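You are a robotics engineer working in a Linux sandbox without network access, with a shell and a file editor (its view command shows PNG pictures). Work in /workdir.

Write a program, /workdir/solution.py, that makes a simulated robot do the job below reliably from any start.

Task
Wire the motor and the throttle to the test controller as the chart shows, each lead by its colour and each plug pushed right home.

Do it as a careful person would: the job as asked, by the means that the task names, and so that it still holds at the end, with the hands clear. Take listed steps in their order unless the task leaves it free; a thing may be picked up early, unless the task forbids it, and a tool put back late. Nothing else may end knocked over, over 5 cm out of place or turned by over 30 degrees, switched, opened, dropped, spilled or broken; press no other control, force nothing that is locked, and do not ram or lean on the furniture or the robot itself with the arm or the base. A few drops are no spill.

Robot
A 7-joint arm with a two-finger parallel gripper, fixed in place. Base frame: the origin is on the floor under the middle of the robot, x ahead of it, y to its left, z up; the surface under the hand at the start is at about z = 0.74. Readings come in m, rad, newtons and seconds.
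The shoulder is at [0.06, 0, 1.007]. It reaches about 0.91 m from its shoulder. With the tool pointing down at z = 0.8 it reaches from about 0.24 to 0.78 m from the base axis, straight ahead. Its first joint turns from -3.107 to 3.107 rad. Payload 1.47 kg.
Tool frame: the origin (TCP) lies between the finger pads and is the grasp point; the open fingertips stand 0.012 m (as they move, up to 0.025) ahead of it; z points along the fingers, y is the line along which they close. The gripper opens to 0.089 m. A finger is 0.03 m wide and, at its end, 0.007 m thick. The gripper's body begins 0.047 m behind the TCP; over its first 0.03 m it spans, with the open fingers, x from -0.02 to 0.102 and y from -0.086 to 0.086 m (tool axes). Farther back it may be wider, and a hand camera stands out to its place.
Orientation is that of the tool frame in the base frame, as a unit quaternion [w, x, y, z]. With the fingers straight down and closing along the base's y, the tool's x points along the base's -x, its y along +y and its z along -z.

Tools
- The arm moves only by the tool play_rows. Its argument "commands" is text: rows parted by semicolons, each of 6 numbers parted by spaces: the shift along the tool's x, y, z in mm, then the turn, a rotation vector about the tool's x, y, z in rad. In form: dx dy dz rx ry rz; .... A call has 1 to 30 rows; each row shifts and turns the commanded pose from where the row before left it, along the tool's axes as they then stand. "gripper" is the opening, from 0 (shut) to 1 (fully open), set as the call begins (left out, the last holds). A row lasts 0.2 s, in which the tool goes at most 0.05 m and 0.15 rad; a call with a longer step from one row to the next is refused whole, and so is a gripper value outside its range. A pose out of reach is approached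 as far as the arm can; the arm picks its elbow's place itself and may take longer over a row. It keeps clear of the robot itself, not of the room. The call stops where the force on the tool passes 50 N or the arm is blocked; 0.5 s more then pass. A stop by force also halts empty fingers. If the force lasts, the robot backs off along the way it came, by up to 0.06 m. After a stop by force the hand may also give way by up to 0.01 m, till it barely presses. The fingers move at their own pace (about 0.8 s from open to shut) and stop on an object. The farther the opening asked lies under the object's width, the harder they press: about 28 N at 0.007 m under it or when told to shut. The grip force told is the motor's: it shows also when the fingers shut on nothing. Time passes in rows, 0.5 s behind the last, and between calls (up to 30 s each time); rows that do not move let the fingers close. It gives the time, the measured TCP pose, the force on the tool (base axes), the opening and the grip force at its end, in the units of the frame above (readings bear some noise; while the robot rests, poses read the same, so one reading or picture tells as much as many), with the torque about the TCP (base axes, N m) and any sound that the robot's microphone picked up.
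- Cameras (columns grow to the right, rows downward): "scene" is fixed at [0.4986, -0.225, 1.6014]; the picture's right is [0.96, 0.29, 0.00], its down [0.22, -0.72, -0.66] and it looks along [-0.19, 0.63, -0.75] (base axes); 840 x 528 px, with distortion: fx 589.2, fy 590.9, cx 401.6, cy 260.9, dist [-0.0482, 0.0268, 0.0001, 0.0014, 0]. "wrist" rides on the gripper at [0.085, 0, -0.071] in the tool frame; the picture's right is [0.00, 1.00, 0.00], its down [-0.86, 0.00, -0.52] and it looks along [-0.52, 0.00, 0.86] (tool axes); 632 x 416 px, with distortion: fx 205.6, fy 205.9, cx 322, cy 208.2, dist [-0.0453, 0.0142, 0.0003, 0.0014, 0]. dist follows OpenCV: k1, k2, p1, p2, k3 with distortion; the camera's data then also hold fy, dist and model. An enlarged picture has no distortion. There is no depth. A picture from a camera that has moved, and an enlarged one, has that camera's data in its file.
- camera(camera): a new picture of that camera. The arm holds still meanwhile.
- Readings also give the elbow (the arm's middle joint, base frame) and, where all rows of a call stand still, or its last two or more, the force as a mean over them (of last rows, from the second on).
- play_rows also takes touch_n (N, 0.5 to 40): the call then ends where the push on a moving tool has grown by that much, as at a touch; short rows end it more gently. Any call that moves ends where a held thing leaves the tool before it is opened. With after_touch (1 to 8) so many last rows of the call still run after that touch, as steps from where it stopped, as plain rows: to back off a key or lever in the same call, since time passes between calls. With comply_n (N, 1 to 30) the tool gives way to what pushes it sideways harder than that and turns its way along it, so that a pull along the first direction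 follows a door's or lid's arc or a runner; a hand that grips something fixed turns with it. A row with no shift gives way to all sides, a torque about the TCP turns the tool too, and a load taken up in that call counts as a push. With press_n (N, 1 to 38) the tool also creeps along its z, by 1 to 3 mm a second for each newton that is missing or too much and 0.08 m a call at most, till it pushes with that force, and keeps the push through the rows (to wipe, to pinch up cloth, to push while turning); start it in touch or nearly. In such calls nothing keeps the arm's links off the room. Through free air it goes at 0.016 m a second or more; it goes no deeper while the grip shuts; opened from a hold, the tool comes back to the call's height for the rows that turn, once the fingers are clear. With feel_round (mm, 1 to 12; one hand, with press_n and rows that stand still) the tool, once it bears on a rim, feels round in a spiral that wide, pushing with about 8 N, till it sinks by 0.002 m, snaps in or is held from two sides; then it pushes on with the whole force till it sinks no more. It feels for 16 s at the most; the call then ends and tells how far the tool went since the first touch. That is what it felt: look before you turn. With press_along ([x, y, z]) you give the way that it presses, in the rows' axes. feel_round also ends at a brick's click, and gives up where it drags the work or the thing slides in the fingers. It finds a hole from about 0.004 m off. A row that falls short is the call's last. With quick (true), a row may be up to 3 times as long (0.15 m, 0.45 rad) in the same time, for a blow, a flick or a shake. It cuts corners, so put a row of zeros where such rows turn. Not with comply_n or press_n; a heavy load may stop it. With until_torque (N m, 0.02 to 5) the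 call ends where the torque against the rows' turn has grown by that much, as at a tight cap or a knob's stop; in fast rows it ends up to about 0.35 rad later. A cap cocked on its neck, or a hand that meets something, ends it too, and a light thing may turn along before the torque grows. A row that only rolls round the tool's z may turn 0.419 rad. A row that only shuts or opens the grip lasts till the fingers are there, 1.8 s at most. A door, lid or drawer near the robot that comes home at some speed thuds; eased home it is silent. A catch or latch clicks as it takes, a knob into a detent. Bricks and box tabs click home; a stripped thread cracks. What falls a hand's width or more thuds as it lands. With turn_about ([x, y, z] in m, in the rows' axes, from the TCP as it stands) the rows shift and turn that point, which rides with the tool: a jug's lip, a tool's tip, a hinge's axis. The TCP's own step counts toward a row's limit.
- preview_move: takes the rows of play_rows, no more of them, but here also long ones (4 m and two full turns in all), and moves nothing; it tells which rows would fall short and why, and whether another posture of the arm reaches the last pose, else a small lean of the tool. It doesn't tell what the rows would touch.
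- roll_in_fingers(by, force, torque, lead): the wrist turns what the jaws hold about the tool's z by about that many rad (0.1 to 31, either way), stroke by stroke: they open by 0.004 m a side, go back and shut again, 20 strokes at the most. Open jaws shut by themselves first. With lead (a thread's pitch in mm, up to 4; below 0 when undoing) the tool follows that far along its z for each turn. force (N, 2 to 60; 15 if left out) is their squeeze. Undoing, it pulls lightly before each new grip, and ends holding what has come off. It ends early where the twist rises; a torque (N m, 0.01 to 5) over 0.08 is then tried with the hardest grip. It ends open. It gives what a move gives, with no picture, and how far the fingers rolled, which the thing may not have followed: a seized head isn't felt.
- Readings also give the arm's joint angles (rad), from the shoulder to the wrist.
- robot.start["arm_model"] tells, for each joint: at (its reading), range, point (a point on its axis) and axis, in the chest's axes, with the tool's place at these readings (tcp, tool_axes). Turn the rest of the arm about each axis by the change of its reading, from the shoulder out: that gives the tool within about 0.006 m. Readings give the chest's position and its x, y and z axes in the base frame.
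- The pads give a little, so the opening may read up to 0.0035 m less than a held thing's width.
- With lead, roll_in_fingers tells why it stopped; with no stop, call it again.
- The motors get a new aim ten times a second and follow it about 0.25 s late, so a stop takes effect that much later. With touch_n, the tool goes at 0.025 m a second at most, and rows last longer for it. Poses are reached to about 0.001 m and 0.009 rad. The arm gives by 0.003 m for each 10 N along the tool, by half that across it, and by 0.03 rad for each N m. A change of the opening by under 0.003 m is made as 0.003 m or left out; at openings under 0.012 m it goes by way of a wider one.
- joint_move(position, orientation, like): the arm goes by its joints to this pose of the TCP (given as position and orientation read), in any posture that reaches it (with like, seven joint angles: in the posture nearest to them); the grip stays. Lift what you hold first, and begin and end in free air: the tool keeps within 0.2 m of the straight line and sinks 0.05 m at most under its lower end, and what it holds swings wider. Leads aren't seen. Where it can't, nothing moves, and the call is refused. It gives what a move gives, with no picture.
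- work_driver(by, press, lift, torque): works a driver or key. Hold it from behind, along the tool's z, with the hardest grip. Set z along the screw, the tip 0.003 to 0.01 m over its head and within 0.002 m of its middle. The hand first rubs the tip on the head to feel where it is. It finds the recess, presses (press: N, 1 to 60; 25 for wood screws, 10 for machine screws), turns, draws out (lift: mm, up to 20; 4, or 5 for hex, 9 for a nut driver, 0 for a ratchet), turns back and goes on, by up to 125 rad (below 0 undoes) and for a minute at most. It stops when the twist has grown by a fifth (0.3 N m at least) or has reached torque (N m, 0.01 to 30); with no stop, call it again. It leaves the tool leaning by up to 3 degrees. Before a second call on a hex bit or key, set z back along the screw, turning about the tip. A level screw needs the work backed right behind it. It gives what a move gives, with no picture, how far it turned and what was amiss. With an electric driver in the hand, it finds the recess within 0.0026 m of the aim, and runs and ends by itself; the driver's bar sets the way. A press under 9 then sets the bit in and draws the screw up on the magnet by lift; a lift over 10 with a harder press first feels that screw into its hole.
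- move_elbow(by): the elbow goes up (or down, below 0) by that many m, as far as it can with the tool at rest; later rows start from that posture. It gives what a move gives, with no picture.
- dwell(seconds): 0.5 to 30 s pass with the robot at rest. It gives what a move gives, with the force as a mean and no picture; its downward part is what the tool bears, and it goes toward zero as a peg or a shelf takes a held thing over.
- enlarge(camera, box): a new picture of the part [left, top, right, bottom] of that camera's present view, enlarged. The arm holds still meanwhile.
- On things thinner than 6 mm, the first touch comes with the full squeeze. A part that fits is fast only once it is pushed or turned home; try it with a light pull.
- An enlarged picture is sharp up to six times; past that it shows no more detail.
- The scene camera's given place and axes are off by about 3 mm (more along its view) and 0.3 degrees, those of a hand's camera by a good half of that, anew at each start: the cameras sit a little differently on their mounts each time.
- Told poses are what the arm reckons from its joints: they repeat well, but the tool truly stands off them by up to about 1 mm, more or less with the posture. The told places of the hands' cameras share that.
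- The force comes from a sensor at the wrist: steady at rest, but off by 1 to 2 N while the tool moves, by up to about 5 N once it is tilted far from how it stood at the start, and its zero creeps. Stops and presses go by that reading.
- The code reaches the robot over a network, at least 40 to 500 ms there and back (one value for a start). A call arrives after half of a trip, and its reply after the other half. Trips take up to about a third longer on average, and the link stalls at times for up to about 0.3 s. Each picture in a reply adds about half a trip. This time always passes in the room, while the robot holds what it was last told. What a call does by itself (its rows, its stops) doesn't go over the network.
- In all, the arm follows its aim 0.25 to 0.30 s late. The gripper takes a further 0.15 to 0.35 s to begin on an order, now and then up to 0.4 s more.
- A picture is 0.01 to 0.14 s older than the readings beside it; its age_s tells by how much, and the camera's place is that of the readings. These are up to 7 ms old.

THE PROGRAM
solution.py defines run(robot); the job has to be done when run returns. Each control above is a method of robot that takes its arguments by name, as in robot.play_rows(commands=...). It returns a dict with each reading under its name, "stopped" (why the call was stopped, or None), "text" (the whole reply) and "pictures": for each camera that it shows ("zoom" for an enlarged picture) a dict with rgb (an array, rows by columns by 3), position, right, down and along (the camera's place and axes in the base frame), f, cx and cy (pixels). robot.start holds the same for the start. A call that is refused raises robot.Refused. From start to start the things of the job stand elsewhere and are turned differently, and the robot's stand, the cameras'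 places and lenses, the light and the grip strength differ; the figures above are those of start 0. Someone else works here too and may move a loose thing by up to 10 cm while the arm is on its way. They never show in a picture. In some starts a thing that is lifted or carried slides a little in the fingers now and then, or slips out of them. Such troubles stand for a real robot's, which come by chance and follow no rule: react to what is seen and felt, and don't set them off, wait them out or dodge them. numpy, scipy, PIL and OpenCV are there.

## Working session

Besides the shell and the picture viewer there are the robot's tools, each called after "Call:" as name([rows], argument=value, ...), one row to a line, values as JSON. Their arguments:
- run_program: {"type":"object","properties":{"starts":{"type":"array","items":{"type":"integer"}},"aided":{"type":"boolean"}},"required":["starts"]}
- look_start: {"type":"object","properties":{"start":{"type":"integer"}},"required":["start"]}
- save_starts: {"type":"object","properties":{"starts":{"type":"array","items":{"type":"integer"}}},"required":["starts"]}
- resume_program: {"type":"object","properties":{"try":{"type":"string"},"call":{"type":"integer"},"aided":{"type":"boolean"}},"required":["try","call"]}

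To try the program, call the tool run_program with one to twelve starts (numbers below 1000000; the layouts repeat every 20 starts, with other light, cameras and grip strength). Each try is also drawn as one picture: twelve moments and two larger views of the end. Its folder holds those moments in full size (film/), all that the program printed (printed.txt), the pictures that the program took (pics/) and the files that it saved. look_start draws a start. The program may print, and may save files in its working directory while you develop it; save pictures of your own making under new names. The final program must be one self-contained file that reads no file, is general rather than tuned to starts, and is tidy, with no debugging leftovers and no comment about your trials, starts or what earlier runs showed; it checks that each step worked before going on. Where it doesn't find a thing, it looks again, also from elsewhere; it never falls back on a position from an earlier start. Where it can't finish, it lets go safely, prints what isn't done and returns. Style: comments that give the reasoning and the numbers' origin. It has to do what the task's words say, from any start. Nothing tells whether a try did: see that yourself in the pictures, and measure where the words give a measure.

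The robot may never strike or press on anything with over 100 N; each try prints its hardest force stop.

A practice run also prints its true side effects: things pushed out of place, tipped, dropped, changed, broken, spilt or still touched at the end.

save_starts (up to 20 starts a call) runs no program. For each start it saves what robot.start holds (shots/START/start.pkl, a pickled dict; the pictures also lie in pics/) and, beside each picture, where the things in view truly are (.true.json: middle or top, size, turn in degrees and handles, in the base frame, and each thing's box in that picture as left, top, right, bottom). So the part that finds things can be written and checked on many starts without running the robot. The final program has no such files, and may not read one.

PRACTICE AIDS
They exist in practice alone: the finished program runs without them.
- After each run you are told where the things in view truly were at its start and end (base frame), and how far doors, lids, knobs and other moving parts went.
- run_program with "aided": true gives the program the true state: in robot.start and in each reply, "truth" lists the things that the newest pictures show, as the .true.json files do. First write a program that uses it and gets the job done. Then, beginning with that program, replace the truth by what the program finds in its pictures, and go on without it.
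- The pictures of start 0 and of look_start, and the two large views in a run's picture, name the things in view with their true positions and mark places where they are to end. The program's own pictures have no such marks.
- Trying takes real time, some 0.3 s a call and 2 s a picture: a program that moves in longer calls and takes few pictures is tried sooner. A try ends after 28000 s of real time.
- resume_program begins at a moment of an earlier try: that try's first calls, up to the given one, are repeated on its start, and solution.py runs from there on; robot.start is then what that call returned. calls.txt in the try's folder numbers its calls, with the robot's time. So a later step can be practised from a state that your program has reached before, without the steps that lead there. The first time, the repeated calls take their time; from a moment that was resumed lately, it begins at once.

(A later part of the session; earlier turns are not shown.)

Call:
run_program(starts=[601,603,614])

```text
start 601: the program ran to its end; ended at 430 s after 230 calls; force stops 0; side effects: none; picture: runs/037_start601/film.png
truly, at the start (base frame, m): yellow lead middle [0.242, 0.323, 0.743]; yellow plug middle [0.234, 0.447, 0.747], turned -15.0 degrees; yellow plug middle [0.311, 0.426, 0.747], turned -15.0 degrees; green lead middle [0.113, 0.599, 0.743]; green plug middle [0.206, 0.681, 0.747], turned -67.0 degrees; green plug middle [0.237, 0.607, 0.747], turned -67.0 degrees; blue lead middle [0.343, 0.231, 0.743]; blue plug middle [0.401, 0.341, 0.747], turned -46.0 degrees; blue plug middle [0.456, 0.283, 0.747], turned -46.0 degrees; white lead middle [0.45, 0.169, 0.743]; white plug middle [0.539, 0.257, 0.747], turned -64.0 degrees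; white plug middle [0.574, 0.186, 0.747], turned -64.0 degrees; red lead middle [0.662, 0.063, 0.743]; red plug middle [0.691, 0.185, 0.747], turned -32.0 degrees; red plug middle [0.759, 0.143, 0.747], turned -32.0 degrees
truly, at the end (base frame, m): yellow lead middle [0.242, 0.323, 0.743]; yellow plug middle [0.234, 0.447, 0.747], turned -15.0 degrees; yellow plug middle [0.311, 0.426, 0.747], turned -15.0 degrees; green lead middle [0.113, 0.599, 0.743]; green plug middle [0.206, 0.681, 0.747], turned -67.0 degrees; green plug middle [0.237, 0.607, 0.747], turned -67.0 degrees; blue lead middle [0.343, 0.231, 0.743]; blue plug middle [0.401, 0.341, 0.747], turned -46.0 degrees; blue plug middle [0.456, 0.283, 0.747], turned -46.0 degrees; white lead middle [0.456, 0.119, 0.743]; white plug middle [0.509, 0.215, 0.747], turned -48.0 degrees; white plug middle [0.574, 0.185, 0.747], turned -53.0 degrees; red lead middle [0.662, 0.063, 0.743]; red plug middle [0.691, 0.185, 0.747], turned -32.0 degrees; red plug middle [0.759, 0.143, 0.747], turned -32.0 degrees; wiring chart middle [0.757, 0.514, 0.928], turned -48.0 degrees
on side False width 0.0147 next 0.01 0.02 -1
on side False width 0.0147 next 0.01 0.02 1
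on side False width 0.0147 next 0.0115 0.02 -1
on side False width 0.0147 next 0.0115 0.02 1
on side False width 0.0152 next 0.008 0.024 -1
on side False width 0.0147 next 0.008 0.024 1
on side False width 0.0147 next 0 0 -1
All ten plugs are home.

start 603: the program ran to its end; ended at 437 s after 225 calls; force stops 0; side effects: none; picture: runs/037_start603/film.png
truly, at the start (base frame, m): yellow lead middle [0.197, 0.496, 0.743]; yellow plug middle [0.298, 0.568, 0.747], turned -73.0 degrees; yellow plug middle [0.321, 0.491, 0.747], turned -73.0 degrees; green lead middle [0.158, 0.727, 0.743]; green plug middle [0.257, 0.802, 0.747], turned -72.0 degrees; green plug middle [0.282, 0.726, 0.747], turned -72.0 degrees; blue lead middle [0.363, 0.406, 0.743]; blue plug middle [0.416, 0.518, 0.747], turned -44.0 degrees; blue plug middle [0.473, 0.462, 0.747], turned -44.0 degrees; white lead middle [0.437, 0.253, 0.743]; white plug middle [0.525, 0.342, 0.747], turned -63.0 degrees; white plug middle [0.561, 0.271, 0.747], turned -63.0 degrees; red lead middle [0.636, 0.115, 0.743]; red plug middle [0.631, 0.24, 0.747], turned -16.0 degrees; red plug middle [0.707, 0.218, 0.747], turned -16.0 degrees
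truly, at the end (base frame, m): yellow lead middle [0.197, 0.496, 0.743]; yellow plug middle [0.298, 0.568, 0.747], turned -73.0 degrees; yellow plug middle [0.321, 0.491, 0.747], turned -73.0 degrees; green lead middle [0.158, 0.727, 0.743]; green plug middle [0.257, 0.802, 0.747], turned -72.0 degrees; green plug middle [0.282, 0.726, 0.747], turned -72.0 degrees; blue lead middle [0.363, 0.406, 0.743]; blue plug middle [0.416, 0.518, 0.747], turned -44.0 degrees; blue plug middle [0.473, 0.462, 0.747], turned -44.0 degrees; white lead middle [0.441, 0.249, 0.743]; white plug middle [0.532, 0.335, 0.747], turned -60.0 degrees; white plug middle [0.561, 0.271, 0.747], turned -63.0 degrees; red lead middle [0.636, 0.115, 0.743]; red plug middle [0.631, 0.24, 0.747], turned -16.0 degrees; red plug middle [0.707, 0.218, 0.747], turned -16.0 degrees
on side False width 0.0153 next 0.01 0.02 -1
on side False width 0.015 next 0.01 0.02 1
on side False width 0.015 next 0.0115 0.02 -1
on side False width 0.015 next 0.0115 0.02 1
on side False width 0.015 next 0.008 0.024 -1
on side False width 0.0153 next 0.008 0.024 1
on side False width 0.0153 next 0 0 -1
All ten plugs are home.

start 614: the program ran to its end; ended at 438 s after 225 calls; force stops 0; side effects: none; picture: runs/037_start614/film.png
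truly, at the start (base frame, m): yellow lead middle [0.271, 0.322, 0.743]; yellow plug middle [0.282, 0.445, 0.747], turned -24.0 degrees; yellow plug middle [0.355, 0.413, 0.747], turned -24.0 degrees; green lead middle [0.161, 0.442, 0.743]; green plug middle [0.194, 0.561, 0.747], turned -35.0 degrees; green plug middle [0.26, 0.516, 0.747], turned -35.0 degrees; blue lead middle [0.373, 0.274, 0.743]; blue plug middle [0.461, 0.361, 0.747], turned -64.0 degrees; blue plug middle [0.496, 0.289, 0.747], turned -64.0 degrees; white lead middle [0.476, 0.174, 0.743]; white plug middle [0.55, 0.275, 0.747], turned -55.0 degrees; white plug middle [0.596, 0.209, 0.747], turned -55.0 degrees; red lead middle [0.633, -0.055, 0.743]; red plug middle [0.608, 0.069, 0.747], turned -7.0 degrees; red plug middle [0.688, 0.059, 0.747], turned -7.0 degrees
truly, at the end (base frame, m): yellow lead middle [0.271, 0.322, 0.743]; yellow plug middle [0.282, 0.445, 0.747], turned -24.0 degrees; yellow plug middle [0.355, 0.413, 0.747], turned -24.0 degrees; green lead middle [0.161, 0.442, 0.743]; green plug middle [0.194, 0.561, 0.747], turned -35.0 degrees; green plug middle [0.26, 0.516, 0.747], turned -35.0 degrees; blue lead middle [0.373, 0.274, 0.743]; blue plug middle [0.461, 0.361, 0.747], turned -64.0 degrees; blue plug middle [0.496, 0.289, 0.747], turned -64.0 degrees; white lead middle [0.475, 0.127, 0.743]; white plug middle [0.495, 0.23, 0.747], turned -44.0 degrees; white plug middle [0.595, 0.209, 0.747], turned -48.0 degrees; red lead middle [0.633, -0.055, 0.743]; red plug middle [0.608, 0.069, 0.747], turned -7.0 degrees; red plug middle [0.688, 0.059, 0.747], turned -7.0 degrees
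on side False width 0.0147 next 0.01 0.02 -1
on side False width 0.0147 next 0.01 0.02 1
on side False width 0.0152 next 0.0115 0.02 -1
on side False width 0.0152 next 0.0115 0.02 1
on side False width 0.0147 next 0.008 0.024 -1
on side False width 0.0147 next 0.008 0.024 1
on side False width 0.0147 next 0 0 -1
All ten plugs are home.
```

```bash
cd /workdir; ls; ls src; wc -l src/*.py tmp/final_v1.py solution.py; cat final.sh; cat build.sh; grep -n "tip_over\|TIP_H\|TIP_L\|tipping_way\|on_side" src/*.py
```

```text
__pycache__
base.py
build.sh
dev.py
final.sh
lib.py
mkresume.py
mont.py
order.sh
pic.py
pics
replay.py
runs
shots
show.sh
solution.py
src
start0
sub.py
tmp
a_core.py
b_fit.py
c_sockets.py
d_chart.py
e_room.py
f_sight.py
g_job.py
h_plan.py
i_work.py
z_log.py
   297 src/a_core.py
   316 src/b_fit.py
    51 src/c_sockets.py
    61 src/d_chart.py
    85 src/e_room.py
   179 src/f_sight.py
   207 src/g_job.py
   292 src/h_plan.py
   407 src/i_work.py
    31 src/z_log.py
  1807 tmp/final_v1.py
  1941 solution.py
  5674 total
#!/bin/sh
# final.sh : the tidy file, without logger and say-lines
cat src/[a-y]_*.py | grep -vE '^ *say\(' > solution.py && python3 -m py_compile solution.py && python3 -m pyflakes solution.py; awk 'length>120{print FILENAME": "FNR": "length}' solution.py
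#!/bin/sh
cat src/[a-y]_*.py src/z_log.py > solution.py && python3 -m py_compile solution.py && python3 -m pyflakes solution.py 2>/dev/null | grep -v "'say'"
src/b_fit.py:69:    def __init__(self, colour, at, axes, on_side=False):
src/b_fit.py:70:        self.colour, self.at, self.axes, self.on_side = colour, np.array(at, float), np.array(axes, float), on_side
src/b_fit.py:96:        return Plug(self.colour, self.points(change[:3]), self.axes @ turn(change[3:]), self.on_side)
src/b_fit.py:99:        return Plug(self.colour, (self.at - at) @ axes, axes.T @ self.axes, self.on_side)
src/b_fit.py:102:        return Plug(self.colour, at + axes @ self.at, axes @ self.axes, self.on_side)
src/b_fit.py:106:        order = [0, 2, 1] if self.on_side else [0, 1, 2]
src/b_fit.py:192:        found.append((score.max(), Plug(plug.colour, plug.at + shifts[score.argmax()], plug.axes, plug.on_side)))
src/b_fit.py:241:    guesses = [Plug(guess.colour, guess.at, guess.axes, on_side) for on_side in (False, True)]
src/b_fit.py:244:    say("fits", [round(max(plug.support for plug in fits if plug.on_side == k), 2) for k in (False, True)])
src/b_fit.py:246:    result = max(fits, key=lambda plug: plug.support - 0.05 * plug.on_side
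src/i_work.py:18:        self.tipping_way = 1
src/i_work.py:230:        say("seated", socket, (fit.seen_from(guess.at, guess.axes).at * 1000).round(1), round(fit.support, 2), round(fit.filled, 2), fit.on_side, round(proud * 1000, 2))
src/i_work.py:275:    def tip_over(self, step):
src/i_work.py:282:        start = grasp_pose(self.plug_on_bench(now.colour, now.at, now.yaw), arm.pose.yaw, 0.0).shifted(UP * TIP_H)
src/i_work.py:284:        self.tipping_way *= -1
src/i_work.py:285:        end = start.shifted(start.axes[:, 1] * self.tipping_way * TIP_L)
src/i_work.py:328:                if colour == "white" and self.held.on_side:
src/i_work.py:329:                    return self.tip_over(step)
```

```bash
cd /workdir; cp tmp/final_v1.py solution.py; diff -r tmp/src_v1 src | head -700
```

```text
diff -r tmp/src_v1/b_fit.py src/b_fit.py
6c6
< # Half the body's size, the length of the black boot behind it, and each pin's length and half width.
---
> # Half the body's size, the length of the black boot behind it, and each pin's length, half width and half height.
11c11,12
< PIN_HALF = {"yellow": 0.0027, "green": 0.0027, "blue": 0.0027, "white": 0.006, "red": 0.00175}
---
> PIN_HALF = {"yellow": (0.0027, 0.0027), "green": (0.0027, 0.0027), "blue": (0.0027, 0.0027), "white": (0.006, 0.004),
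>             "red": (0.00175, 0.00175)}
63c64
<     """A plug's colour and pose (in the base frame, or in the tool frame while it is held)."""
---
>     """A plug's colour and pose (in the base frame, or in the tool frame while it is held).
65,66c66,70
<     def __init__(self, colour, at, axes):
<         self.colour, self.at, self.axes = colour, np.array(at, float), np.array(axes, float)
---
>     A twisted cord can roll a plug onto its side. Its z axis then still points up, and its width and height swap.
>     """
> 
>     def __init__(self, colour, at, axes, on_side=False):
>         self.colour, self.at, self.axes, self.on_side = colour, np.array(at, float), np.array(axes, float), on_side
92c96
<         return Plug(self.colour, self.points(change[:3]), self.axes @ turn(change[3:]))
---
>         return Plug(self.colour, self.points(change[:3]), self.axes @ turn(change[3:]), self.on_side)
95c99
<         return Plug(self.colour, (self.at - at) @ axes, axes.T @ self.axes)
---
>         return Plug(self.colour, (self.at - at) @ axes, axes.T @ self.axes, self.on_side)
98c102
<         return Plug(self.colour, at + axes @ self.at, axes @ self.axes)
---
>         return Plug(self.colour, at + axes @ self.at, axes @ self.axes, self.on_side)
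102,103c106,108
<         eye = (eye - self.at) @ self.axes
<         middles = EDGE_ENDS.mean(1)
---
>         order = [0, 2, 1] if self.on_side else [0, 1, 2]
>         eye, ends = (eye - self.at) @ self.axes, EDGE_ENDS[..., order]
>         middles = ends.mean(1)
105c110
<         facing = np.einsum("efk,ek->ef", EDGE_FACES, sight) > 0.06
---
>         facing = np.einsum("efk,ek->ef", EDGE_FACES[..., order], sight) > 0.06
108c113,116
<             return EDGE_ENDS[shown], ~facing[shown].all(1)
---
>             return ends[shown], ~facing[shown].all(1)
>         # A round pin shows its outline, the white plug's blade the edges of its top.
>         tip, half, top = np.array([BODY[0] + PIN[self.colour], *PIN_HALF[self.colour]])[order]
>         top *= self.colour == "white"
110,114c118,120
<         radius, tip = PIN_HALF[self.colour], BODY[0] + PIN[self.colour]
<         shown &= (middles[:, 0] < 0.012) | (middles[:, 2] > 0.004) | (abs(middles[:, 1]) > radius)
<         # A pin tapers by 1 mm over its last 2 mm; the blade is 8 mm thick, and the boot is 8 mm across.
<         top = 0.004 if self.colour == "white" else 0.0
<         lines = [[[0.017, y, top], [tip - 0.002, y, top]] for y in (-radius, radius)]
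---
>         shown &= (middles[:, 0] < 0.012) | (middles[:, 2] > 0.004) | (abs(middles[:, 1]) > half)
>         # A pin tapers by 1 mm over its last 2 mm, and the boot is 8 mm across.
>         lines = [[[0.017, y, top], [tip - 0.002, y, top]] for y in (-half, half)]
118c124,125
<             lines += [[[x, y, z] for y in (-0.005, 0.005)] for x, z in ((tip - 0.002, top), (tip, top - 0.001))]
---
>             lines += [[[x, y, z] for y in (0.001 - half, half - 0.001)]
>                       for x, z in ((tip - 0.002, top), (tip, top - 0.001))]
120c127
<         return np.vstack([EDGE_ENDS[shown], extra]), np.r_[~facing[shown].all(1), np.zeros(len(extra), bool)]
---
>         return np.vstack([ends[shown], extra]), np.r_[~facing[shown].all(1), np.zeros(len(extra), bool)]
185c192
<         found.append((score.max(), Plug(plug.colour, plug.at + shifts[score.argmax()], plug.axes)))
---
>         found.append((score.max(), Plug(plug.colour, plug.at + shifts[score.argmax()], plug.axes, plug.on_side)))
234,237c241,247
<     starts = search_plug(view, guess, own, turns, shifts, with_pin)
<     fits = [refine_plug(view, plug, spread, with_pin) for plug in starts]
<     # Of fits that match about equally well, the one that is turned least from the guess is the likeliest.
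<     result = max(fits, key=lambda plug: plug.support - 0.15 * np.linalg.norm(turn_vector(guess.axes.T @ plug.axes)))
---
>     guesses = [Plug(guess.colour, guess.at, guess.axes, on_side) for on_side in (False, True)]
>     fits = [refine_plug(view, plug, spread, with_pin)
>             for start in guesses for plug in search_plug(view, start, own, turns, shifts, with_pin)]
>     say("fits", [round(max(plug.support for plug in fits if plug.on_side == k), 2) for k in (False, True)])
>     # Of fits that match about equally well, the likeliest lies flat and is turned least from the guess.
>     result = max(fits, key=lambda plug: plug.support - 0.05 * plug.on_side
>                  - 0.15 * np.linalg.norm(turn_vector(guess.axes.T @ plug.axes)))
diff -r tmp/src_v1/c_sockets.py src/c_sockets.py
22a23,33
> def foot_shift(view, row, name):
>     """How much farther out than reckoned the box's foot shows beside a socket, as a length at the socket."""
>     beside = SOCKETS[name] + np.r_[-0.036:-0.013:0.004, 0.012:0.035:0.004]
>     ends = view.pixels(row.base([[[s, 0, 0], [s + 0.004, 0, 0]] for s in beside]))
>     normals, scale = across(ends), pixels_per_metre(view, row.socket(name))
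>     offsets = np.arange(-0.003 * scale, 0.003 * scale, 0.5)
>     # The picture's rows run outward, from the light panel to the darker bench.
>     profiles = edge_profiles(edge_image(view).mean(2), ends, normals * np.sign(normals[:, 1:]), offsets)
>     return np.median(peaks(-np.gradient(profiles, axis=1), offsets)[0]) / scale
> 
> 
diff -r tmp/src_v1/f_sight.py src/f_sight.py
160c160,161
<         bends = rad([-24, -12, -4, 4, 12, 24])
---
>         # Where a cord has been pinched and pulled, it keeps a sharp corner.
>         bends = rad([-42, -24, -12, -4, 4, 12, 24, 42])
diff -r tmp/src_v1/g_job.py src/g_job.py
195,196c195,196
<     def survey(self, wanted):
<         """Looks the bench over from three places, and from more while any of the wanted plugs doesn't show well."""
---
>     def survey(self, wanted, least):
>         """Looks the bench over from `least` places, and from more while any of the wanted plugs doesn't show well."""
203c203
<             if k >= 3 and all(found[colour] >= count for colour, count in wanted.items()):
---
>             if k >= least and all(found[colour] >= count for colour, count in wanted.items()):
diff -r tmp/src_v1/h_plan.py src/h_plan.py
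225c225,226
<         The cord is followed from both ends, since a plug that lies tilted may be seen the wrong way round.
---
>         The cord is followed from both ends. A plug that is tilted or half hidden may be seen the wrong way round;
>         then no cord shows behind it.
227,228c228,231
<         far, holds = self.far_end(step), []
<         for end, leeway in [(step.plug, 0.003)] + ([(far, 0.015)] if far else []):
---
>         near, far, holds = (step.plug, 0.003), self.far_end(step), []
>         if len(self.seen.cord(step.plug, 0.06)) < 5:
>             near = Plug.lying(step.plug.colour, step.plug.at, step.plug.yaw + np.pi), 0.009
>         for end, leeway in [near] + ([(far, 0.015)] if far else []):
232c235
<                 yaw, length = (back, CORD_STEP * k) if end is step.plug else (back + np.pi, CORD_LENGTH - CORD_STEP * k)
---
>                 yaw, length = (back + np.pi, CORD_LENGTH - CORD_STEP * k) if end is far else (back, CORD_STEP * k)
diff -r tmp/src_v1/i_work.py src/i_work.py
18c18,20
<         self.confirmed = set()
---
>         self.tipping_way = 1
>         # For each socket whose plug has been seen to be home: how far the plug then stood out.
>         self.confirmed = {}
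222c224
<         """The plug in a socket, as seen from straight above it; None if there is none."""
---
>         """Looks straight down on a socket; returns its plug or None, and how far that stands out by the box's foot."""
225,227c227,231
<         fit = fit_seated(self.arm.look(guess.at, 5), guess, self.grey)
<         say("seated", socket, (fit.seen_from(guess.at, guess.axes).at * 1000).round(1), round(fit.support, 2), round(fit.filled, 2))
<         return Plug(colour, fit.at, guess.axes) if fit.support > 0.55 and fit.filled > 0.5 else None
---
>         view = self.arm.look(guess.at, 5)
>         fit = fit_seated(view, guess, self.grey)
>         proud = (guess.at - fit.at) @ self.row.normal - foot_shift(view, self.row, socket)
>         say("seated", socket, (fit.seen_from(guess.at, guess.axes).at * 1000).round(1), round(fit.support, 2), round(fit.filled, 2), fit.on_side, round(proud * 1000, 2))
>         return (Plug(colour, fit.at, guess.axes) if fit.support > 0.55 and fit.filled > 0.5 else None), proud
248d251
<         self.confirmed.discard(socket)
250c253
<             plug = self.plug_at(socket, colour)
---
>             plug, proud = self.plug_at(socket, colour)
255c258,259
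<                 return self.confirmed.add(socket)
---
>                 self.confirmed[socket] = proud
>                 return
262,263c266,267
<     def lay_down(self, step):
<         """Lays the held plug where it can be taken better, pointing toward the boxes as far as may be."""
---
>     def set_down(self, step):
>         """Sets the held plug where it can be taken better, pointing toward the boxes as far as may be."""
266,268c270,287
<         if pose is not None:
<             self.carry(*self.way_to(pose.shifted(UP * (CARRY_H - BODY[2])), (0.2, -0.09, -0.12, -0.15, -0.18)))
<             self.arm.go(pose, step=0.005, touch_n=3)
---
>         if pose is None:
>             raise Trouble("there is no free place for the %s plug" % self.held.colour)
>         self.carry(*self.way_to(pose.shifted(UP * (CARRY_H - BODY[2])), (0.2, -0.09, -0.12, -0.15, -0.18)))
>         self.arm.go(pose, step=0.005, touch_n=3)
> 
>     def tip_over(self, step):
>         """Sets the held plug down in the open and pushes against its top edge, so that it tips onto its next face."""
>         arm = self.arm
>         self.set_down(step)
>         now, self.held = self.held.carried_by(arm.at, arm.axes), None
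>         arm.grip(GRIP_OPENING)
>         # The plug's flat side ends 13 mm up. The finger has 6.5 mm to go, and a quarter turn takes 13 mm more.
>         start = grasp_pose(self.plug_on_bench(now.colour, now.at, now.yaw), arm.pose.yaw, 0.0).shifted(UP * TIP_H)
>         # The cord's twist may resist one way, so the ways take turns.
>         self.tipping_way *= -1
>         end = start.shifted(start.axes[:, 1] * self.tipping_way * TIP_L)
>         if self.fits(start) and self.fits(end):
>             arm.go(start, end, step=0.004, touch_n=SNAG_N)
281a301,302
>         if sight.read(sight.others(colour), strip)[abs(offsets - offsets[profile.argmax()]) < 0.005].mean(1).max() > 0.6:
>             raise Trouble("another cord runs along the %s one" % colour)
305a327,329
>                 # A round pin goes in however it is rolled, the white blade only flat.
>                 if colour == "white" and self.held.on_side:
>                     return self.tip_over(step)
307c331,332
<                     return self.lay_down(step)
---
>                     self.set_down(step)
>                     return self.let_go()
312c337
<             if np.linalg.norm((self.plug_in(name, colour).at - plug.at)[:2]) < 0.035 and self.plug_at(name, colour):
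---
>             if np.linalg.norm((self.plug_in(name, colour).at - plug.at)[:2]) < 0.035 and self.plug_at(name, colour)[0]:
321,322c346,350
<     def check_all(self):
<         """Looks at each socket once more, since a later cord may have tugged at an earlier plug."""
---
>     def all_home(self):
>         """Looks at each socket once more, since a later cord may have tugged at an earlier plug, and mends the first.
> 
>         Taken against the box's foot, two looks agree to 0.1 mm; a plug that merely droops shows up to 0.4 mm more.
>         """
323a352,358
>             if socket in self.confirmed:
>                 plug, proud = self.plug_at(socket, self.seated[socket])
>                 if plug and proud < self.confirmed[socket] + 0.0005:
>                     continue
>                 del self.confirmed[socket]
>                 if plug:
>                     self.push_again(plug, socket)
324a360,361
>             return False
>         return True
333a371,372
>         # After each failed round the bench is looked over from one more place, so as not to repeat a misreading.
>         misses = 0
340,345c379,386
<                 if not wanted:
<                     return self.check_all()
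<                 self.seen = self.survey(wanted)
<                 step = self.next_step()
<                 socket = step.socket
<                 self.work_on(step)
---
>                 if wanted:
>                     self.seen = self.survey(wanted, 3 + misses % 4)
>                     step = self.next_step()
>                     socket = step.socket
>                     self.work_on(step)
>                 elif self.all_home():
>                     return
>                 misses = 0
349a391
>                 misses += 1
```

```bash
cd /workdir; cat -n src/i_work.py
```

```text
     1	
     2	
     3	# ---- Doing the work ----
     4	
     5	GIVE = 0.00045       # m that the arm gives for each newton of a level push, measured against a seated plug
     6	PUSH_N = 42          # plugs need up to about 35 N, and the robot stops by itself at 50 N
     7	# Where the pin is aimed, right of and above the socket as seen. It finds the hole from about 1.5 mm off.
     8	AIMS = [(0, 0), (0, 0.001), (0, -0.001), (0.0015, 0), (-0.0015, 0)]
     9	WAITING_GAP = 0.032  # a plug waits this far from its seat, where the camera sees its pin against the bench
    10	
    11	
    12	class Job(Planner):
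    13	    """Plugs the leads in."""
    14	
    15	    def __init__(self, robot):
    16	        super().__init__(robot)
    17	        self.held = None
    18	        self.tipping_way = 1
    19	        # For each socket whose plug has been seen to be home: how far the plug then stood out.
    20	        self.confirmed = {}
    21	
    22	    # ---- Taking and carrying a plug ----
    23	
    24	    def look_closely(self, grasp, point):
    25	        """A sight from straight above a point, with the hand drawn back from its grasp so as not to hide it."""
    26	        pose = grasp.shifted(UP * 0.055 - heading(grasp.yaw) * 0.035)
    27	        while self.room(pose) < 0.004:
    28	            pose = pose.shifted(UP * 0.01)
    29	        self.travel(pose, GRIP_OPENING)
    30	        self.arm.rest()
    31	        return self.sight(point, 3)
    32	
    33	    def measure_lying(self, plug, grasp):
    34	        """The plug as it lies now (somebody may have moved it), and whether a cord lies where the fingers go."""
    35	        sight = self.look_closely(grasp, plug.at)
    36	        near = [found for found in sight.plugs(plug.colour) if np.linalg.norm(found.at - plug.at) < 0.02]
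    37	        if not near:
    38	            raise Trouble("the %s plug isn't where it was seen" % plug.colour)
    39	        fit = fit_lying(sight.view, near[0], sight.grey)
    40	        say("lying", plug.colour, self.row.local(fit.at).round(4), np.degrees(turn_vector(turn(-UP * self.row.yaw) @ fit.axes)).round(1), round(near[0].support, 2), round(fit.support, 2), round(fit.filled, 2), sight.cover(fit))
    41	        best = fit if fit.support > 0.55 else near[0]
    42	        plug = self.plug_on_bench(plug.colour, best.at, best.yaw)
    43	        plug.under = sight.cover(best)
    44	        beside = plug.points(corners(np.arange(-0.028, 0.017, 0.002), np.arange(-0.021, 0.022, 0.002), (-0.005,)))
    45	        return plug, (sight.read(sight.others(plug.colour), beside) > 0.5).sum() > 4
    46	
    47	    def descend(self, pose, width):
    48	        """Down to a pose, feeling the last 18 mm; returns how far above it the fingers were stopped."""
    49	        arm = self.arm
    50	        self.travel(pose.shifted(UP * 0.018), width)
    51	        arm.settle(pose.shifted(UP * 0.018))
    52	        self.among_leads = True
    53	        if arm.go(pose, step=0.003, touch_n=2.5):
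    54	            arm.shift(UP * 0.0007)
    55	        return arm.at[2] - pose.at[2]
    56	
    57	    def note_held(self, plug):
    58	        """Once the fingers have shut on a plug, the pads have centred it and squared it to themselves."""
    59	        arm = self.arm
    60	        if not 0.011 < arm.width < 0.016:
    61	            raise Trouble("the fingers didn't close on the %s plug alone" % plug.colour)
    62	        facing = 0 if np.cos(plug.yaw - arm.pose.yaw) > 0 else np.pi
    63	        self.held = Plug(plug.colour, (plug.at - arm.at) @ arm.axes * [1, 0, 1],
    64	                         arm.axes.T @ turn(UP * (arm.pose.yaw + facing)))
    65	
    66	    def take(self, plug, grasp, crowded):
    67	        """Grips and lifts a plug. Beside a cord the fingertips stay 4.3 mm up, so that they close above it."""
    68	        arm, over_cord = self.arm, grasp.shifted(UP * 0.004)
    69	        self.awkward.append((plug.colour, "plug", plug.at))
    70	        self.descend(over_cord if crowded else grasp, GRIP_OPENING)
    71	        if arm.at[2] > grasp.at[2] + 0.007:
    72	            raise Trouble("something lies beside the %s plug" % plug.colour)
    73	        arm.grip(0)
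    74	        if arm.width > 0.016 and arm.at[2] < grasp.at[2] + 0.003:
    75	            arm.grip(GRIP_OPENING)
    76	            arm.go(over_cord)
    77	            arm.grip(0)
    78	        say("width", arm.width, "crowded", crowded, "height", round(arm.at[2] - grasp.at[2], 4))
    79	        self.note_held(plug)
    80	        marked = self.awkward.pop()
    81	        self.carry(arm.pose.shifted(UP * (CARRY_H - BODY[2])))
    82	        # A cord that has come between the fingers above the plug would be carried off with it. It hides a sixth.
    83	        if self.measure_held() < 0.87:
    84	            self.awkward.append(marked)
    85	            raise Trouble("a cord lies over the %s plug" % plug.colour)
    86	
    87	    def carry(self, *poses):
    88	        """Moves the held plug, and stops before a snagged cord could pull another plug out."""
    89	        arm = self.arm
    90	        arm.go(*poses, step=0.01, touch_n=SNAG_N)
    91	        if arm.width < 0.011:
    92	            colour, self.held = self.held.colour, None
    93	            raise Trouble("the %s plug slipped out of the fingers" % colour)
    94	        if np.linalg.norm(arm.at - poses[-1].at) > 0.005:
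    95	            raise Trouble("the %s lead couldn't be carried on" % self.held.colour)
    96	
    97	    def measure_held(self):
    98	        """Finds how the plug sits between the pads; returns the share of its top that no other lead hides."""
    99	        arm = self.arm
   100	        guess = self.held.carried_by(arm.at, arm.axes)
   101	        view = arm.look(guess.points([0.004, 0, 0]), 4.5)
   102	        fit = fit_held(view, guess, self.grey)
   103	        say("held", (fit.seen_from(guess.at, guess.axes).at * 1000).round(1), np.degrees(turn_vector(guess.axes.T @ fit.axes)).round(1), round(fit.support, 2), round(fit.filled, 2))
   104	        if fit.support < 0.45 or fit.filled < 0.5:
   105	            raise Trouble("the %s plug doesn't show clearly in the fingers" % guess.colour)
   106	        self.held = fit.seen_from(arm.at, arm.axes)
   107	        top = fit.points(corners(np.linspace(-0.012, 0.012, 13), np.linspace(-0.0045, 0.0045, 6), (BODY[2],)))
   108	        shares = {name: np.nan_to_num(view.sample(top, own_colour(view, name, self.grey))).mean() for name in TINT}
   109	        say("own top", round(shares.get(fit.colour, 1 - sum(shares.values())), 2))
   110	        # Between the fingers a white plug is in deep shadow, so it is judged by the lack of colour.
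   111	        return shares.get(fit.colour, 1 - sum(shares.values()))
   112	
   113	    def way_to(self, goal, lanes):
   114	        """Level corners of a way for the held plug: out to a lane along the row, turning there, and in again."""
   115	        start, outline = self.arm.pose, self.held.points(corners((-0.023, 0.029), (-0.008, 0.008), (-0.007,)))
   116	
   117	        def in_lane(pose, n):
   118	            here = self.row.local(pose.at + pose.axes @ self.held.at)[1]
   119	            return pose.shifted(self.row.normal * min(0.0, n - here))
   120	
   121	        def clear(pose):
   122	            plug_room = distance_to_things(self.row.local(pose.at + outline @ pose.axes.T), self.seated).min()
   123	            return min(self.room(pose, 0.015), plug_room - 0.002) if in_reach(pose) else -1.0
   124	
   125	        ways = [[in_lane(start, n), in_lane(goal, n), goal] for n in lanes]
   126	        rooms = []
   127	        for way in ways:
   128	            rooms.append(min(clear(pose) for a, b in zip([start] + way, way) for pose in a.toward(b, 0.01)))
   129	            if rooms[-1] > min(0.004, clear(start) - 0.0005, clear(goal) - 0.0005):
   130	                return way
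   131	        if max(rooms) < -0.002:
   132	            raise Trouble("there is no free way for the %s plug" % self.held.colour)
   133	        return ways[int(np.argmax(rooms))]
   134	
   135	    def let_go(self, height=0.09):
   136	        """Lowers a held plug until it touches, opens the fingers a little and rises straight out of the leads."""
   137	        arm = self.arm
   138	        if self.held is not None and arm.width > 0.011:
   139	            now = self.held.carried_by(arm.at, arm.axes)
   140	            s, n, h = self.row.local(now.at)
   141	            back = max(0.0, n + 0.10) if abs(s) < 0.33 and h > 0.02 else 0.0
   142	            low = arm.pose.shifted(UP * (BODY[2] + 0.002 - h) - self.row.normal * back)
   143	            while self.room(low) < 0 and low.at[2] < arm.at[2]:
   144	                low = low.shifted(UP * 0.004)
   145	            if back > 0.002:
   146	                arm.shift(-self.row.normal * back, step=0.01, touch_n=SNAG_N)
   147	            arm.shift(UP * (low.at[2] - arm.at[2]), step=0.005, touch_n=3)
   148	        self.held = None
   149	        if arm.width < GRIP_OPENING - 0.004:
   150	            arm.grip(GRIP_OPENING if arm.width > 0.008 else CORD_OPENING)
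   151	        self.rise(height)
   152	
   153	    # ---- Plugging in ----
   154	
   155	    def zero_force(self):
   156	        """The sensor's zero creeps and shifts as the hand turns, so it is taken just before each push."""
   157	        self.arm.rest(2)
   158	        self.free_force = self.arm.force
   159	
   160	    def push(self, line, gap):
   161	        """Pushes the held plug, `gap` short of its seat, along the sockets' axis; returns whether it went home.
   162	
   163	        The arm gives unequally in different directions, so a plain push would cock the plug and jam it. Instead the
   164	        push grows by some newtons at a time, and each step also takes out the side force that the last one left.
   165	        Until the first touch, the steps keep the hand on the line through the point `line`.
   166	        """
   167	        arm, row = self.arm, self.row
   168	        start, ordered, arm.sounds = arm.at, np.zeros(3), ""
   169	        touched, last_steps = False, 0
   170	        for _ in range(40):
   171	            force, went = (arm.force - self.free_force) @ row.axes, (arm.at - start) @ row.normal
   172	            astray, snapped = (line - arm.at) @ row.axes, "snap" in arm.sounds
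   173	            say("  push", round(went * 1000, 1), force.round(1), (-astray * 1000)[::2].round(1), arm.sounds)
   174	            touched |= np.linalg.norm(force) > 2.0
   175	            last_steps += (snapped and -force[1] > 20) or -force[1] > PUSH_N - 4
   176	            # A pin on the hole's rim stops within 2 mm, one in the hole not before 5 mm; a cocked plug leads astray.
   177	            on_rim = -force[1] > 14 and gap - went > PIN[self.held.colour] - 0.0035
   178	            jammed = on_rim or np.hypot(*astray[::2]) > 0.0035
   179	            if last_steps > 2 - snapped or jammed or went > gap + 0.006 or arm.width < 0.011:
   180	                break
   181	            step = GIVE * force if touched else 0.7 * astray
   182	            step[1] = GIVE * min(7, PUSH_N + force[1]) if touched else 0.0015
   183	            ordered += row.axes @ step
   184	            if arm.play([np.r_[row.axes @ step @ arm.axes * 1000, 0, 0, 0]]):
   185	                return "snap" in arm.sounds
   186	        # Taking back what the arm has given leaves it without force, and the plug where it is.
   187	        arm.play([np.r_[0.9 * (arm.at - start - ordered) @ arm.axes * 1000, 0, 0, 0]])
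   188	        say("pushed", round(went * 1000, 1), round(gap * 1000, 1), round(-force[1]), arm.sounds, jammed, "left", ((arm.force - self.free_force) @ row.axes).round(1), "off line", ((arm.at - line) @ row.axes * 1000)[::2].round(1))
   189	        return snapped or (went > gap and not jammed)
   190	
   191	    def plug_home(self, socket, line):
   192	        """Pushes the held plug home and lets go of it or, if it won't go, draws it out again; returns which."""
   193	        arm, normal = self.arm, self.row.normal
   194	        seat = self.home(self.held, socket)
   195	        if self.push(line, (seat.at - arm.at) @ normal):
   196	            self.seated[socket], self.held = self.held.colour, None
   197	            arm.grip(GRIP_OPENING)
   198	            # The push may have brought the fingertips up to the panel.
   199	            arm.shift(-normal * 0.003)
   200	            self.rise(0.09)
   201	            return True
   202	        self.seated.pop(socket, None)
   203	        arm.shift(normal * ((seat.at - arm.at) @ normal - WAITING_GAP), step=0.004)
   204	        self.carry(arm.pose.shifted(UP * (CARRY_H - SOCKET_H)))
   205	        return False
   206	
   207	    def insert(self, step):
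   208	        """Carries the held plug to its socket and plugs it in."""
   209	        row, socket, colour = self.row, step.socket, self.held.colour
   210	        waiting = self.home(self.held, socket, WAITING_GAP).shifted(UP * (CARRY_H - SOCKET_H))
   211	        self.carry(*self.way_to(waiting, self.lanes(step)))
   212	        for right, up in AIMS:
   213	            self.measure_held()
   214	            if not self.fits(self.home(self.held, socket, 0.003)):
   215	                raise Trouble("the %s plug has slid in the fingers" % colour)
   216	            before = self.home(self.held, socket, PIN[colour] + 0.0045).shifted(row.axes @ [right, 0, up])
   217	            self.carry(before.shifted(-row.normal * 0.005), before)
   218	            self.zero_force()
   219	            if self.plug_home(socket, before.at):
   220	                return
   221	        raise Trouble("the %s plug doesn't go into %s" % (colour, socket))
   222	
   223	    def plug_at(self, socket, colour):
   224	        """Looks straight down on a socket; returns its plug or None, and how far that stands out by the box's foot."""
   225	        guess = self.plug_in(socket, colour)
   226	        self.station(SOCKETS[socket], -0.035, 0.19, 20, width=GRIP_OPENING)
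   227	        view = self.arm.look(guess.at, 5)
   228	        fit = fit_seated(view, guess, self.grey)
   229	        proud = (guess.at - fit.at) @ self.row.normal - foot_shift(view, self.row, socket)
   230	        say("seated", socket, (fit.seen_from(guess.at, guess.axes).at * 1000).round(1), round(fit.support, 2), round(fit.filled, 2), fit.on_side, round(proud * 1000, 2))
   231	        return (Plug(colour, fit.at, guess.axes) if fit.support > 0.55 and fit.filled > 0.5 else None), proud
   232	
   233	    def push_again(self, plug, socket):
   234	        """Takes a plug that stands out of its socket by its body and pushes it home, if need be from the start."""
   235	        say("push home")
   236	        grasp = self.direct_grasp(plug, socket)
   237	        if grasp is None or self.descend(grasp, GRIP_OPENING) > 0.004:
   238	            raise Trouble("something is in the way beside the plug in %s" % socket)
   239	        self.zero_force()
   240	        self.arm.grip(0)
   241	        self.note_held(plug)
   242	        if not self.plug_home(socket, self.arm.at):
   243	            self.measure_held()
   244	            self.insert(Step(plug, socket, None))
   245	
   246	    def confirm(self, socket):
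   247	        """Looks at the plug in a socket, and pushes it again unless it sits flush.
   248	
   249	        The look is good to about 0.7 mm. A plug that has been pushed a second time gets the benefit of the doubt.
   250	        """
   251	        colour = self.seated[socket]
   252	        for pushes in range(3):
   253	            plug, proud = self.plug_at(socket, colour)
   254	            if plug is None:
   255	                del self.seated[socket]
   256	                break
   257	            if (self.plug_in(socket, colour).at - plug.at) @ self.row.normal < (0.0013 if pushes else 0.0009):
   258	                self.confirmed[socket] = proud
   259	                return
   260	            if pushes < 2:
   261	                self.push_again(plug, socket)
   262	        raise Trouble("the %s plug isn't home in %s" % (colour, socket))
   263	
   264	    # ---- Clearing an awkward plug ----
   265	
   266	    def set_down(self, step):
   267	        """Sets the held plug where it can be taken better, pointing toward the boxes as far as may be."""
   268	        pose = self.plan_lay_down(self.held, step)
   269	        say("lay", pose is not None)
   270	        if pose is None:
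   271	            raise Trouble("there is no free place for the %s plug" % self.held.colour)
   272	        self.carry(*self.way_to(pose.shifted(UP * (CARRY_H - BODY[2])), (0.2, -0.09, -0.12, -0.15, -0.18)))
   273	        self.arm.go(pose, step=0.005, touch_n=3)
   274	
   275	    def tip_over(self, step):
   276	        """Sets the held plug down in the open and pushes against its top edge, so that it tips onto its next face."""
   277	        arm = self.arm
   278	        self.set_down(step)
   279	        now, self.held = self.held.carried_by(arm.at, arm.axes), None
   280	        arm.grip(GRIP_OPENING)
   281	        # The plug's flat side ends 13 mm up. The finger has 6.5 mm to go, and a quarter turn takes 13 mm more.
   282	        start = grasp_pose(self.plug_on_bench(now.colour, now.at, now.yaw), arm.pose.yaw, 0.0).shifted(UP * TIP_H)
   283	        # The cord's twist may resist one way, so the ways take turns.
   284	        self.tipping_way *= -1
   285	        end = start.shifted(start.axes[:, 1] * self.tipping_way * TIP_L)
   286	        if self.fits(start) and self.fits(end):
   287	            arm.go(start, end, step=0.004, touch_n=SNAG_N)
   288	        self.let_go()
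   289	
   290	    def drag(self, colour, point, grasp, shift):
   291	        """Pinches the cord and draws it over the bench, and the plug behind it."""
   292	        arm = self.arm
   293	        self.awkward.append((colour, "cord", point))
   294	        sight = self.look_closely(grasp, point)
   295	        side, offsets = grasp.axes[:, 1], np.arange(-0.012, 0.0121, 0.0005)
   296	        strip = point + offsets[:, None, None] * side + np.linspace(-0.008, 0.008, 9)[:, None] * heading(grasp.yaw)
   297	        profile = ndimage.gaussian_filter1d(sight.read(sight.own[colour], strip).mean(1), 2)
   298	        say("drag", colour, self.row.local(point).round(3), (shift @ self.row.axes).round(3), round(profile.max(), 2), round(offsets[profile.argmax()], 4), round(self.seen.finger_room(colour, point, grasp.yaw), 3))
   299	        if profile.max() < 0.4:
   300	            raise Trouble("the %s cord isn't where it was seen" % colour)
   301	        if sight.read(sight.others(colour), strip)[abs(offsets - offsets[profile.argmax()]) < 0.005].mean(1).max() > 0.6:
   302	            raise Trouble("another cord runs along the %s one" % colour)
   303	        grasp = grasp.shifted(side * offsets[profile.argmax()])
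   304	        self.descend(grasp.shifted(-UP * 0.002), CORD_OPENING)
   305	        arm.grip(0)
   306	        say("cord width", arm.width, round(arm.at[2] - grasp.at[2], 4))
   307	        if not 0.002 < arm.width < 0.0055:
   308	            raise Trouble("the fingers didn't close on the %s cord alone" % colour)
   309	        start = arm.pose.shifted(UP * 0.016)
   310	        arm.go(start, start.shifted(shift), step=0.01, touch_n=SNAG_N)
   311	        arm.shift(-UP * 0.010, step=0.005, touch_n=3)
   312	        self.let_go()
   313	
   314	    # ---- The whole job ----
   315	
   316	    def work_on(self, step):
   317	        """Plugs one end of a lead in or, if that can't be done as it lies, shifts it."""
   318	        plug, socket, colour = step.plug, step.socket, step.plug.colour
   319	        say("next", colour, socket, self.row.local(plug.at).round(3), round(np.degrees(wrap(plug.yaw - self.row.yaw))), plug.under, self.is_awkward(colour, plug.at), round(plug.support, 2))
   320	        grasp = self.direct_grasp(plug, socket) or self.any_grasp(plug)
   321	        if grasp and not self.is_awkward(colour, plug.at):
   322	            plug, crowded = self.measure_lying(plug, grasp)
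   323	            step, direct = step._replace(plug=plug), self.direct_grasp(plug, socket)
   324	            grasp = direct or self.any_grasp(plug)
   325	            if grasp and not plug.under:
   326	                self.take(plug, grasp, crowded)
   327	                # A round pin goes in however it is rolled, the white blade only flat.
   328	                if colour == "white" and self.held.on_side:
   329	                    return self.tip_over(step)
   330	                if not direct or not self.fits(self.home(self.held, socket, 0.002)):
   331	                    self.set_down(step)
   332	                    return self.let_go()
   333	                self.insert(step)
   334	                return self.confirm(socket)
   335	        # Seen from aloft, a plug that hangs in a socket looks like one that lies at the foot of the box.
   336	        for name in self.free_sockets(colour):
   337	            if np.linalg.norm((self.plug_in(name, colour).at - plug.at)[:2]) < 0.035 and self.plug_at(name, colour)[0]:
   338	                self.seated[name] = colour
   339	                return self.confirm(name)
   340	        pull = self.plan_drag(step)
   341	        if pull is None:
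   342	            self.awkward.clear()
   343	            raise Trouble("neither the %s plug nor its cord can be taken" % colour)
   344	        return self.drag(colour, *pull)
   345	
   346	    def all_home(self):
   347	        """Looks at each socket once more, since a later cord may have tugged at an earlier plug, and mends the first.
   348	
   349	        Taken against the box's foot, two looks agree to 0.1 mm; a plug that merely droops shows up to 0.4 mm more.
   350	        """
   351	        for socket in SOCKETS:
   352	            if socket in self.confirmed:
   353	                plug, proud = self.plug_at(socket, self.seated[socket])
   354	                if plug and proud < self.confirmed[socket] + 0.0005:
   355	                    continue
   356	                del self.confirmed[socket]
   357	                if plug:
   358	                    self.push_again(plug, socket)
   359	            self.confirm(socket)
   360	            return False
   361	        return True
   362	
   363	    def prepare(self):
   364	        self.find_boxes()
   365	        self.calibrate()
   366	        self.measure_sockets()
   367	        self.wiring = self.read_wiring()
   368	
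   369	    def wire(self):
   370	        """Returns once all ten plugs have been seen to be home."""
   371	        # After each failed round the bench is looked over from one more place, so as not to repeat a misreading.
   372	        misses = 0
   373	        # Ten plugs take ten rounds; the rest are for clearing awkward plugs and for second tries.
   374	        for _ in range(60):
   375	            wanted = {colour: len(self.free_sockets(colour)) for colour in self.wiring if self.free_sockets(colour)}
   376	            socket = None
   377	            try:
   378	                self.let_go(ALOFT_H)
   379	                if wanted:
   380	                    self.seen = self.survey(wanted, 3 + misses % 4)
   381	                    step = self.next_step()
   382	                    socket = step.socket
   383	                    self.work_on(step)
   384	                elif self.all_home():
   385	                    return
   386	                misses = 0
   387	            except (Trouble, self.arm.robot.Refused) as trouble:
   388	                print("Trying again: %s." % str(trouble)[:80])
   389	                say("TROUBLE", trouble)
   390	                self.failures[socket] += 1
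   391	                misses += 1
   392	        raise Trouble("too many steps have failed")
   393	
   394	
   395	def run(robot):
   396	    job = Job(robot)
   397	    try:
   398	        try:
   399	            job.prepare()
   400	            job.wire()
   401	        finally:
   402	            job.let_go(ALOFT_H)
   403	        print("All ten plugs are home.")
   404	    except (Trouble, robot.Refused) as trouble:
   405	        print("Giving up: %s." % trouble)
   406	        missing = [name for name in SOCKETS if name not in job.confirmed]
   407	        print("Sockets not seen to be wired: %s." % (", ".join(missing) or "none"))
```

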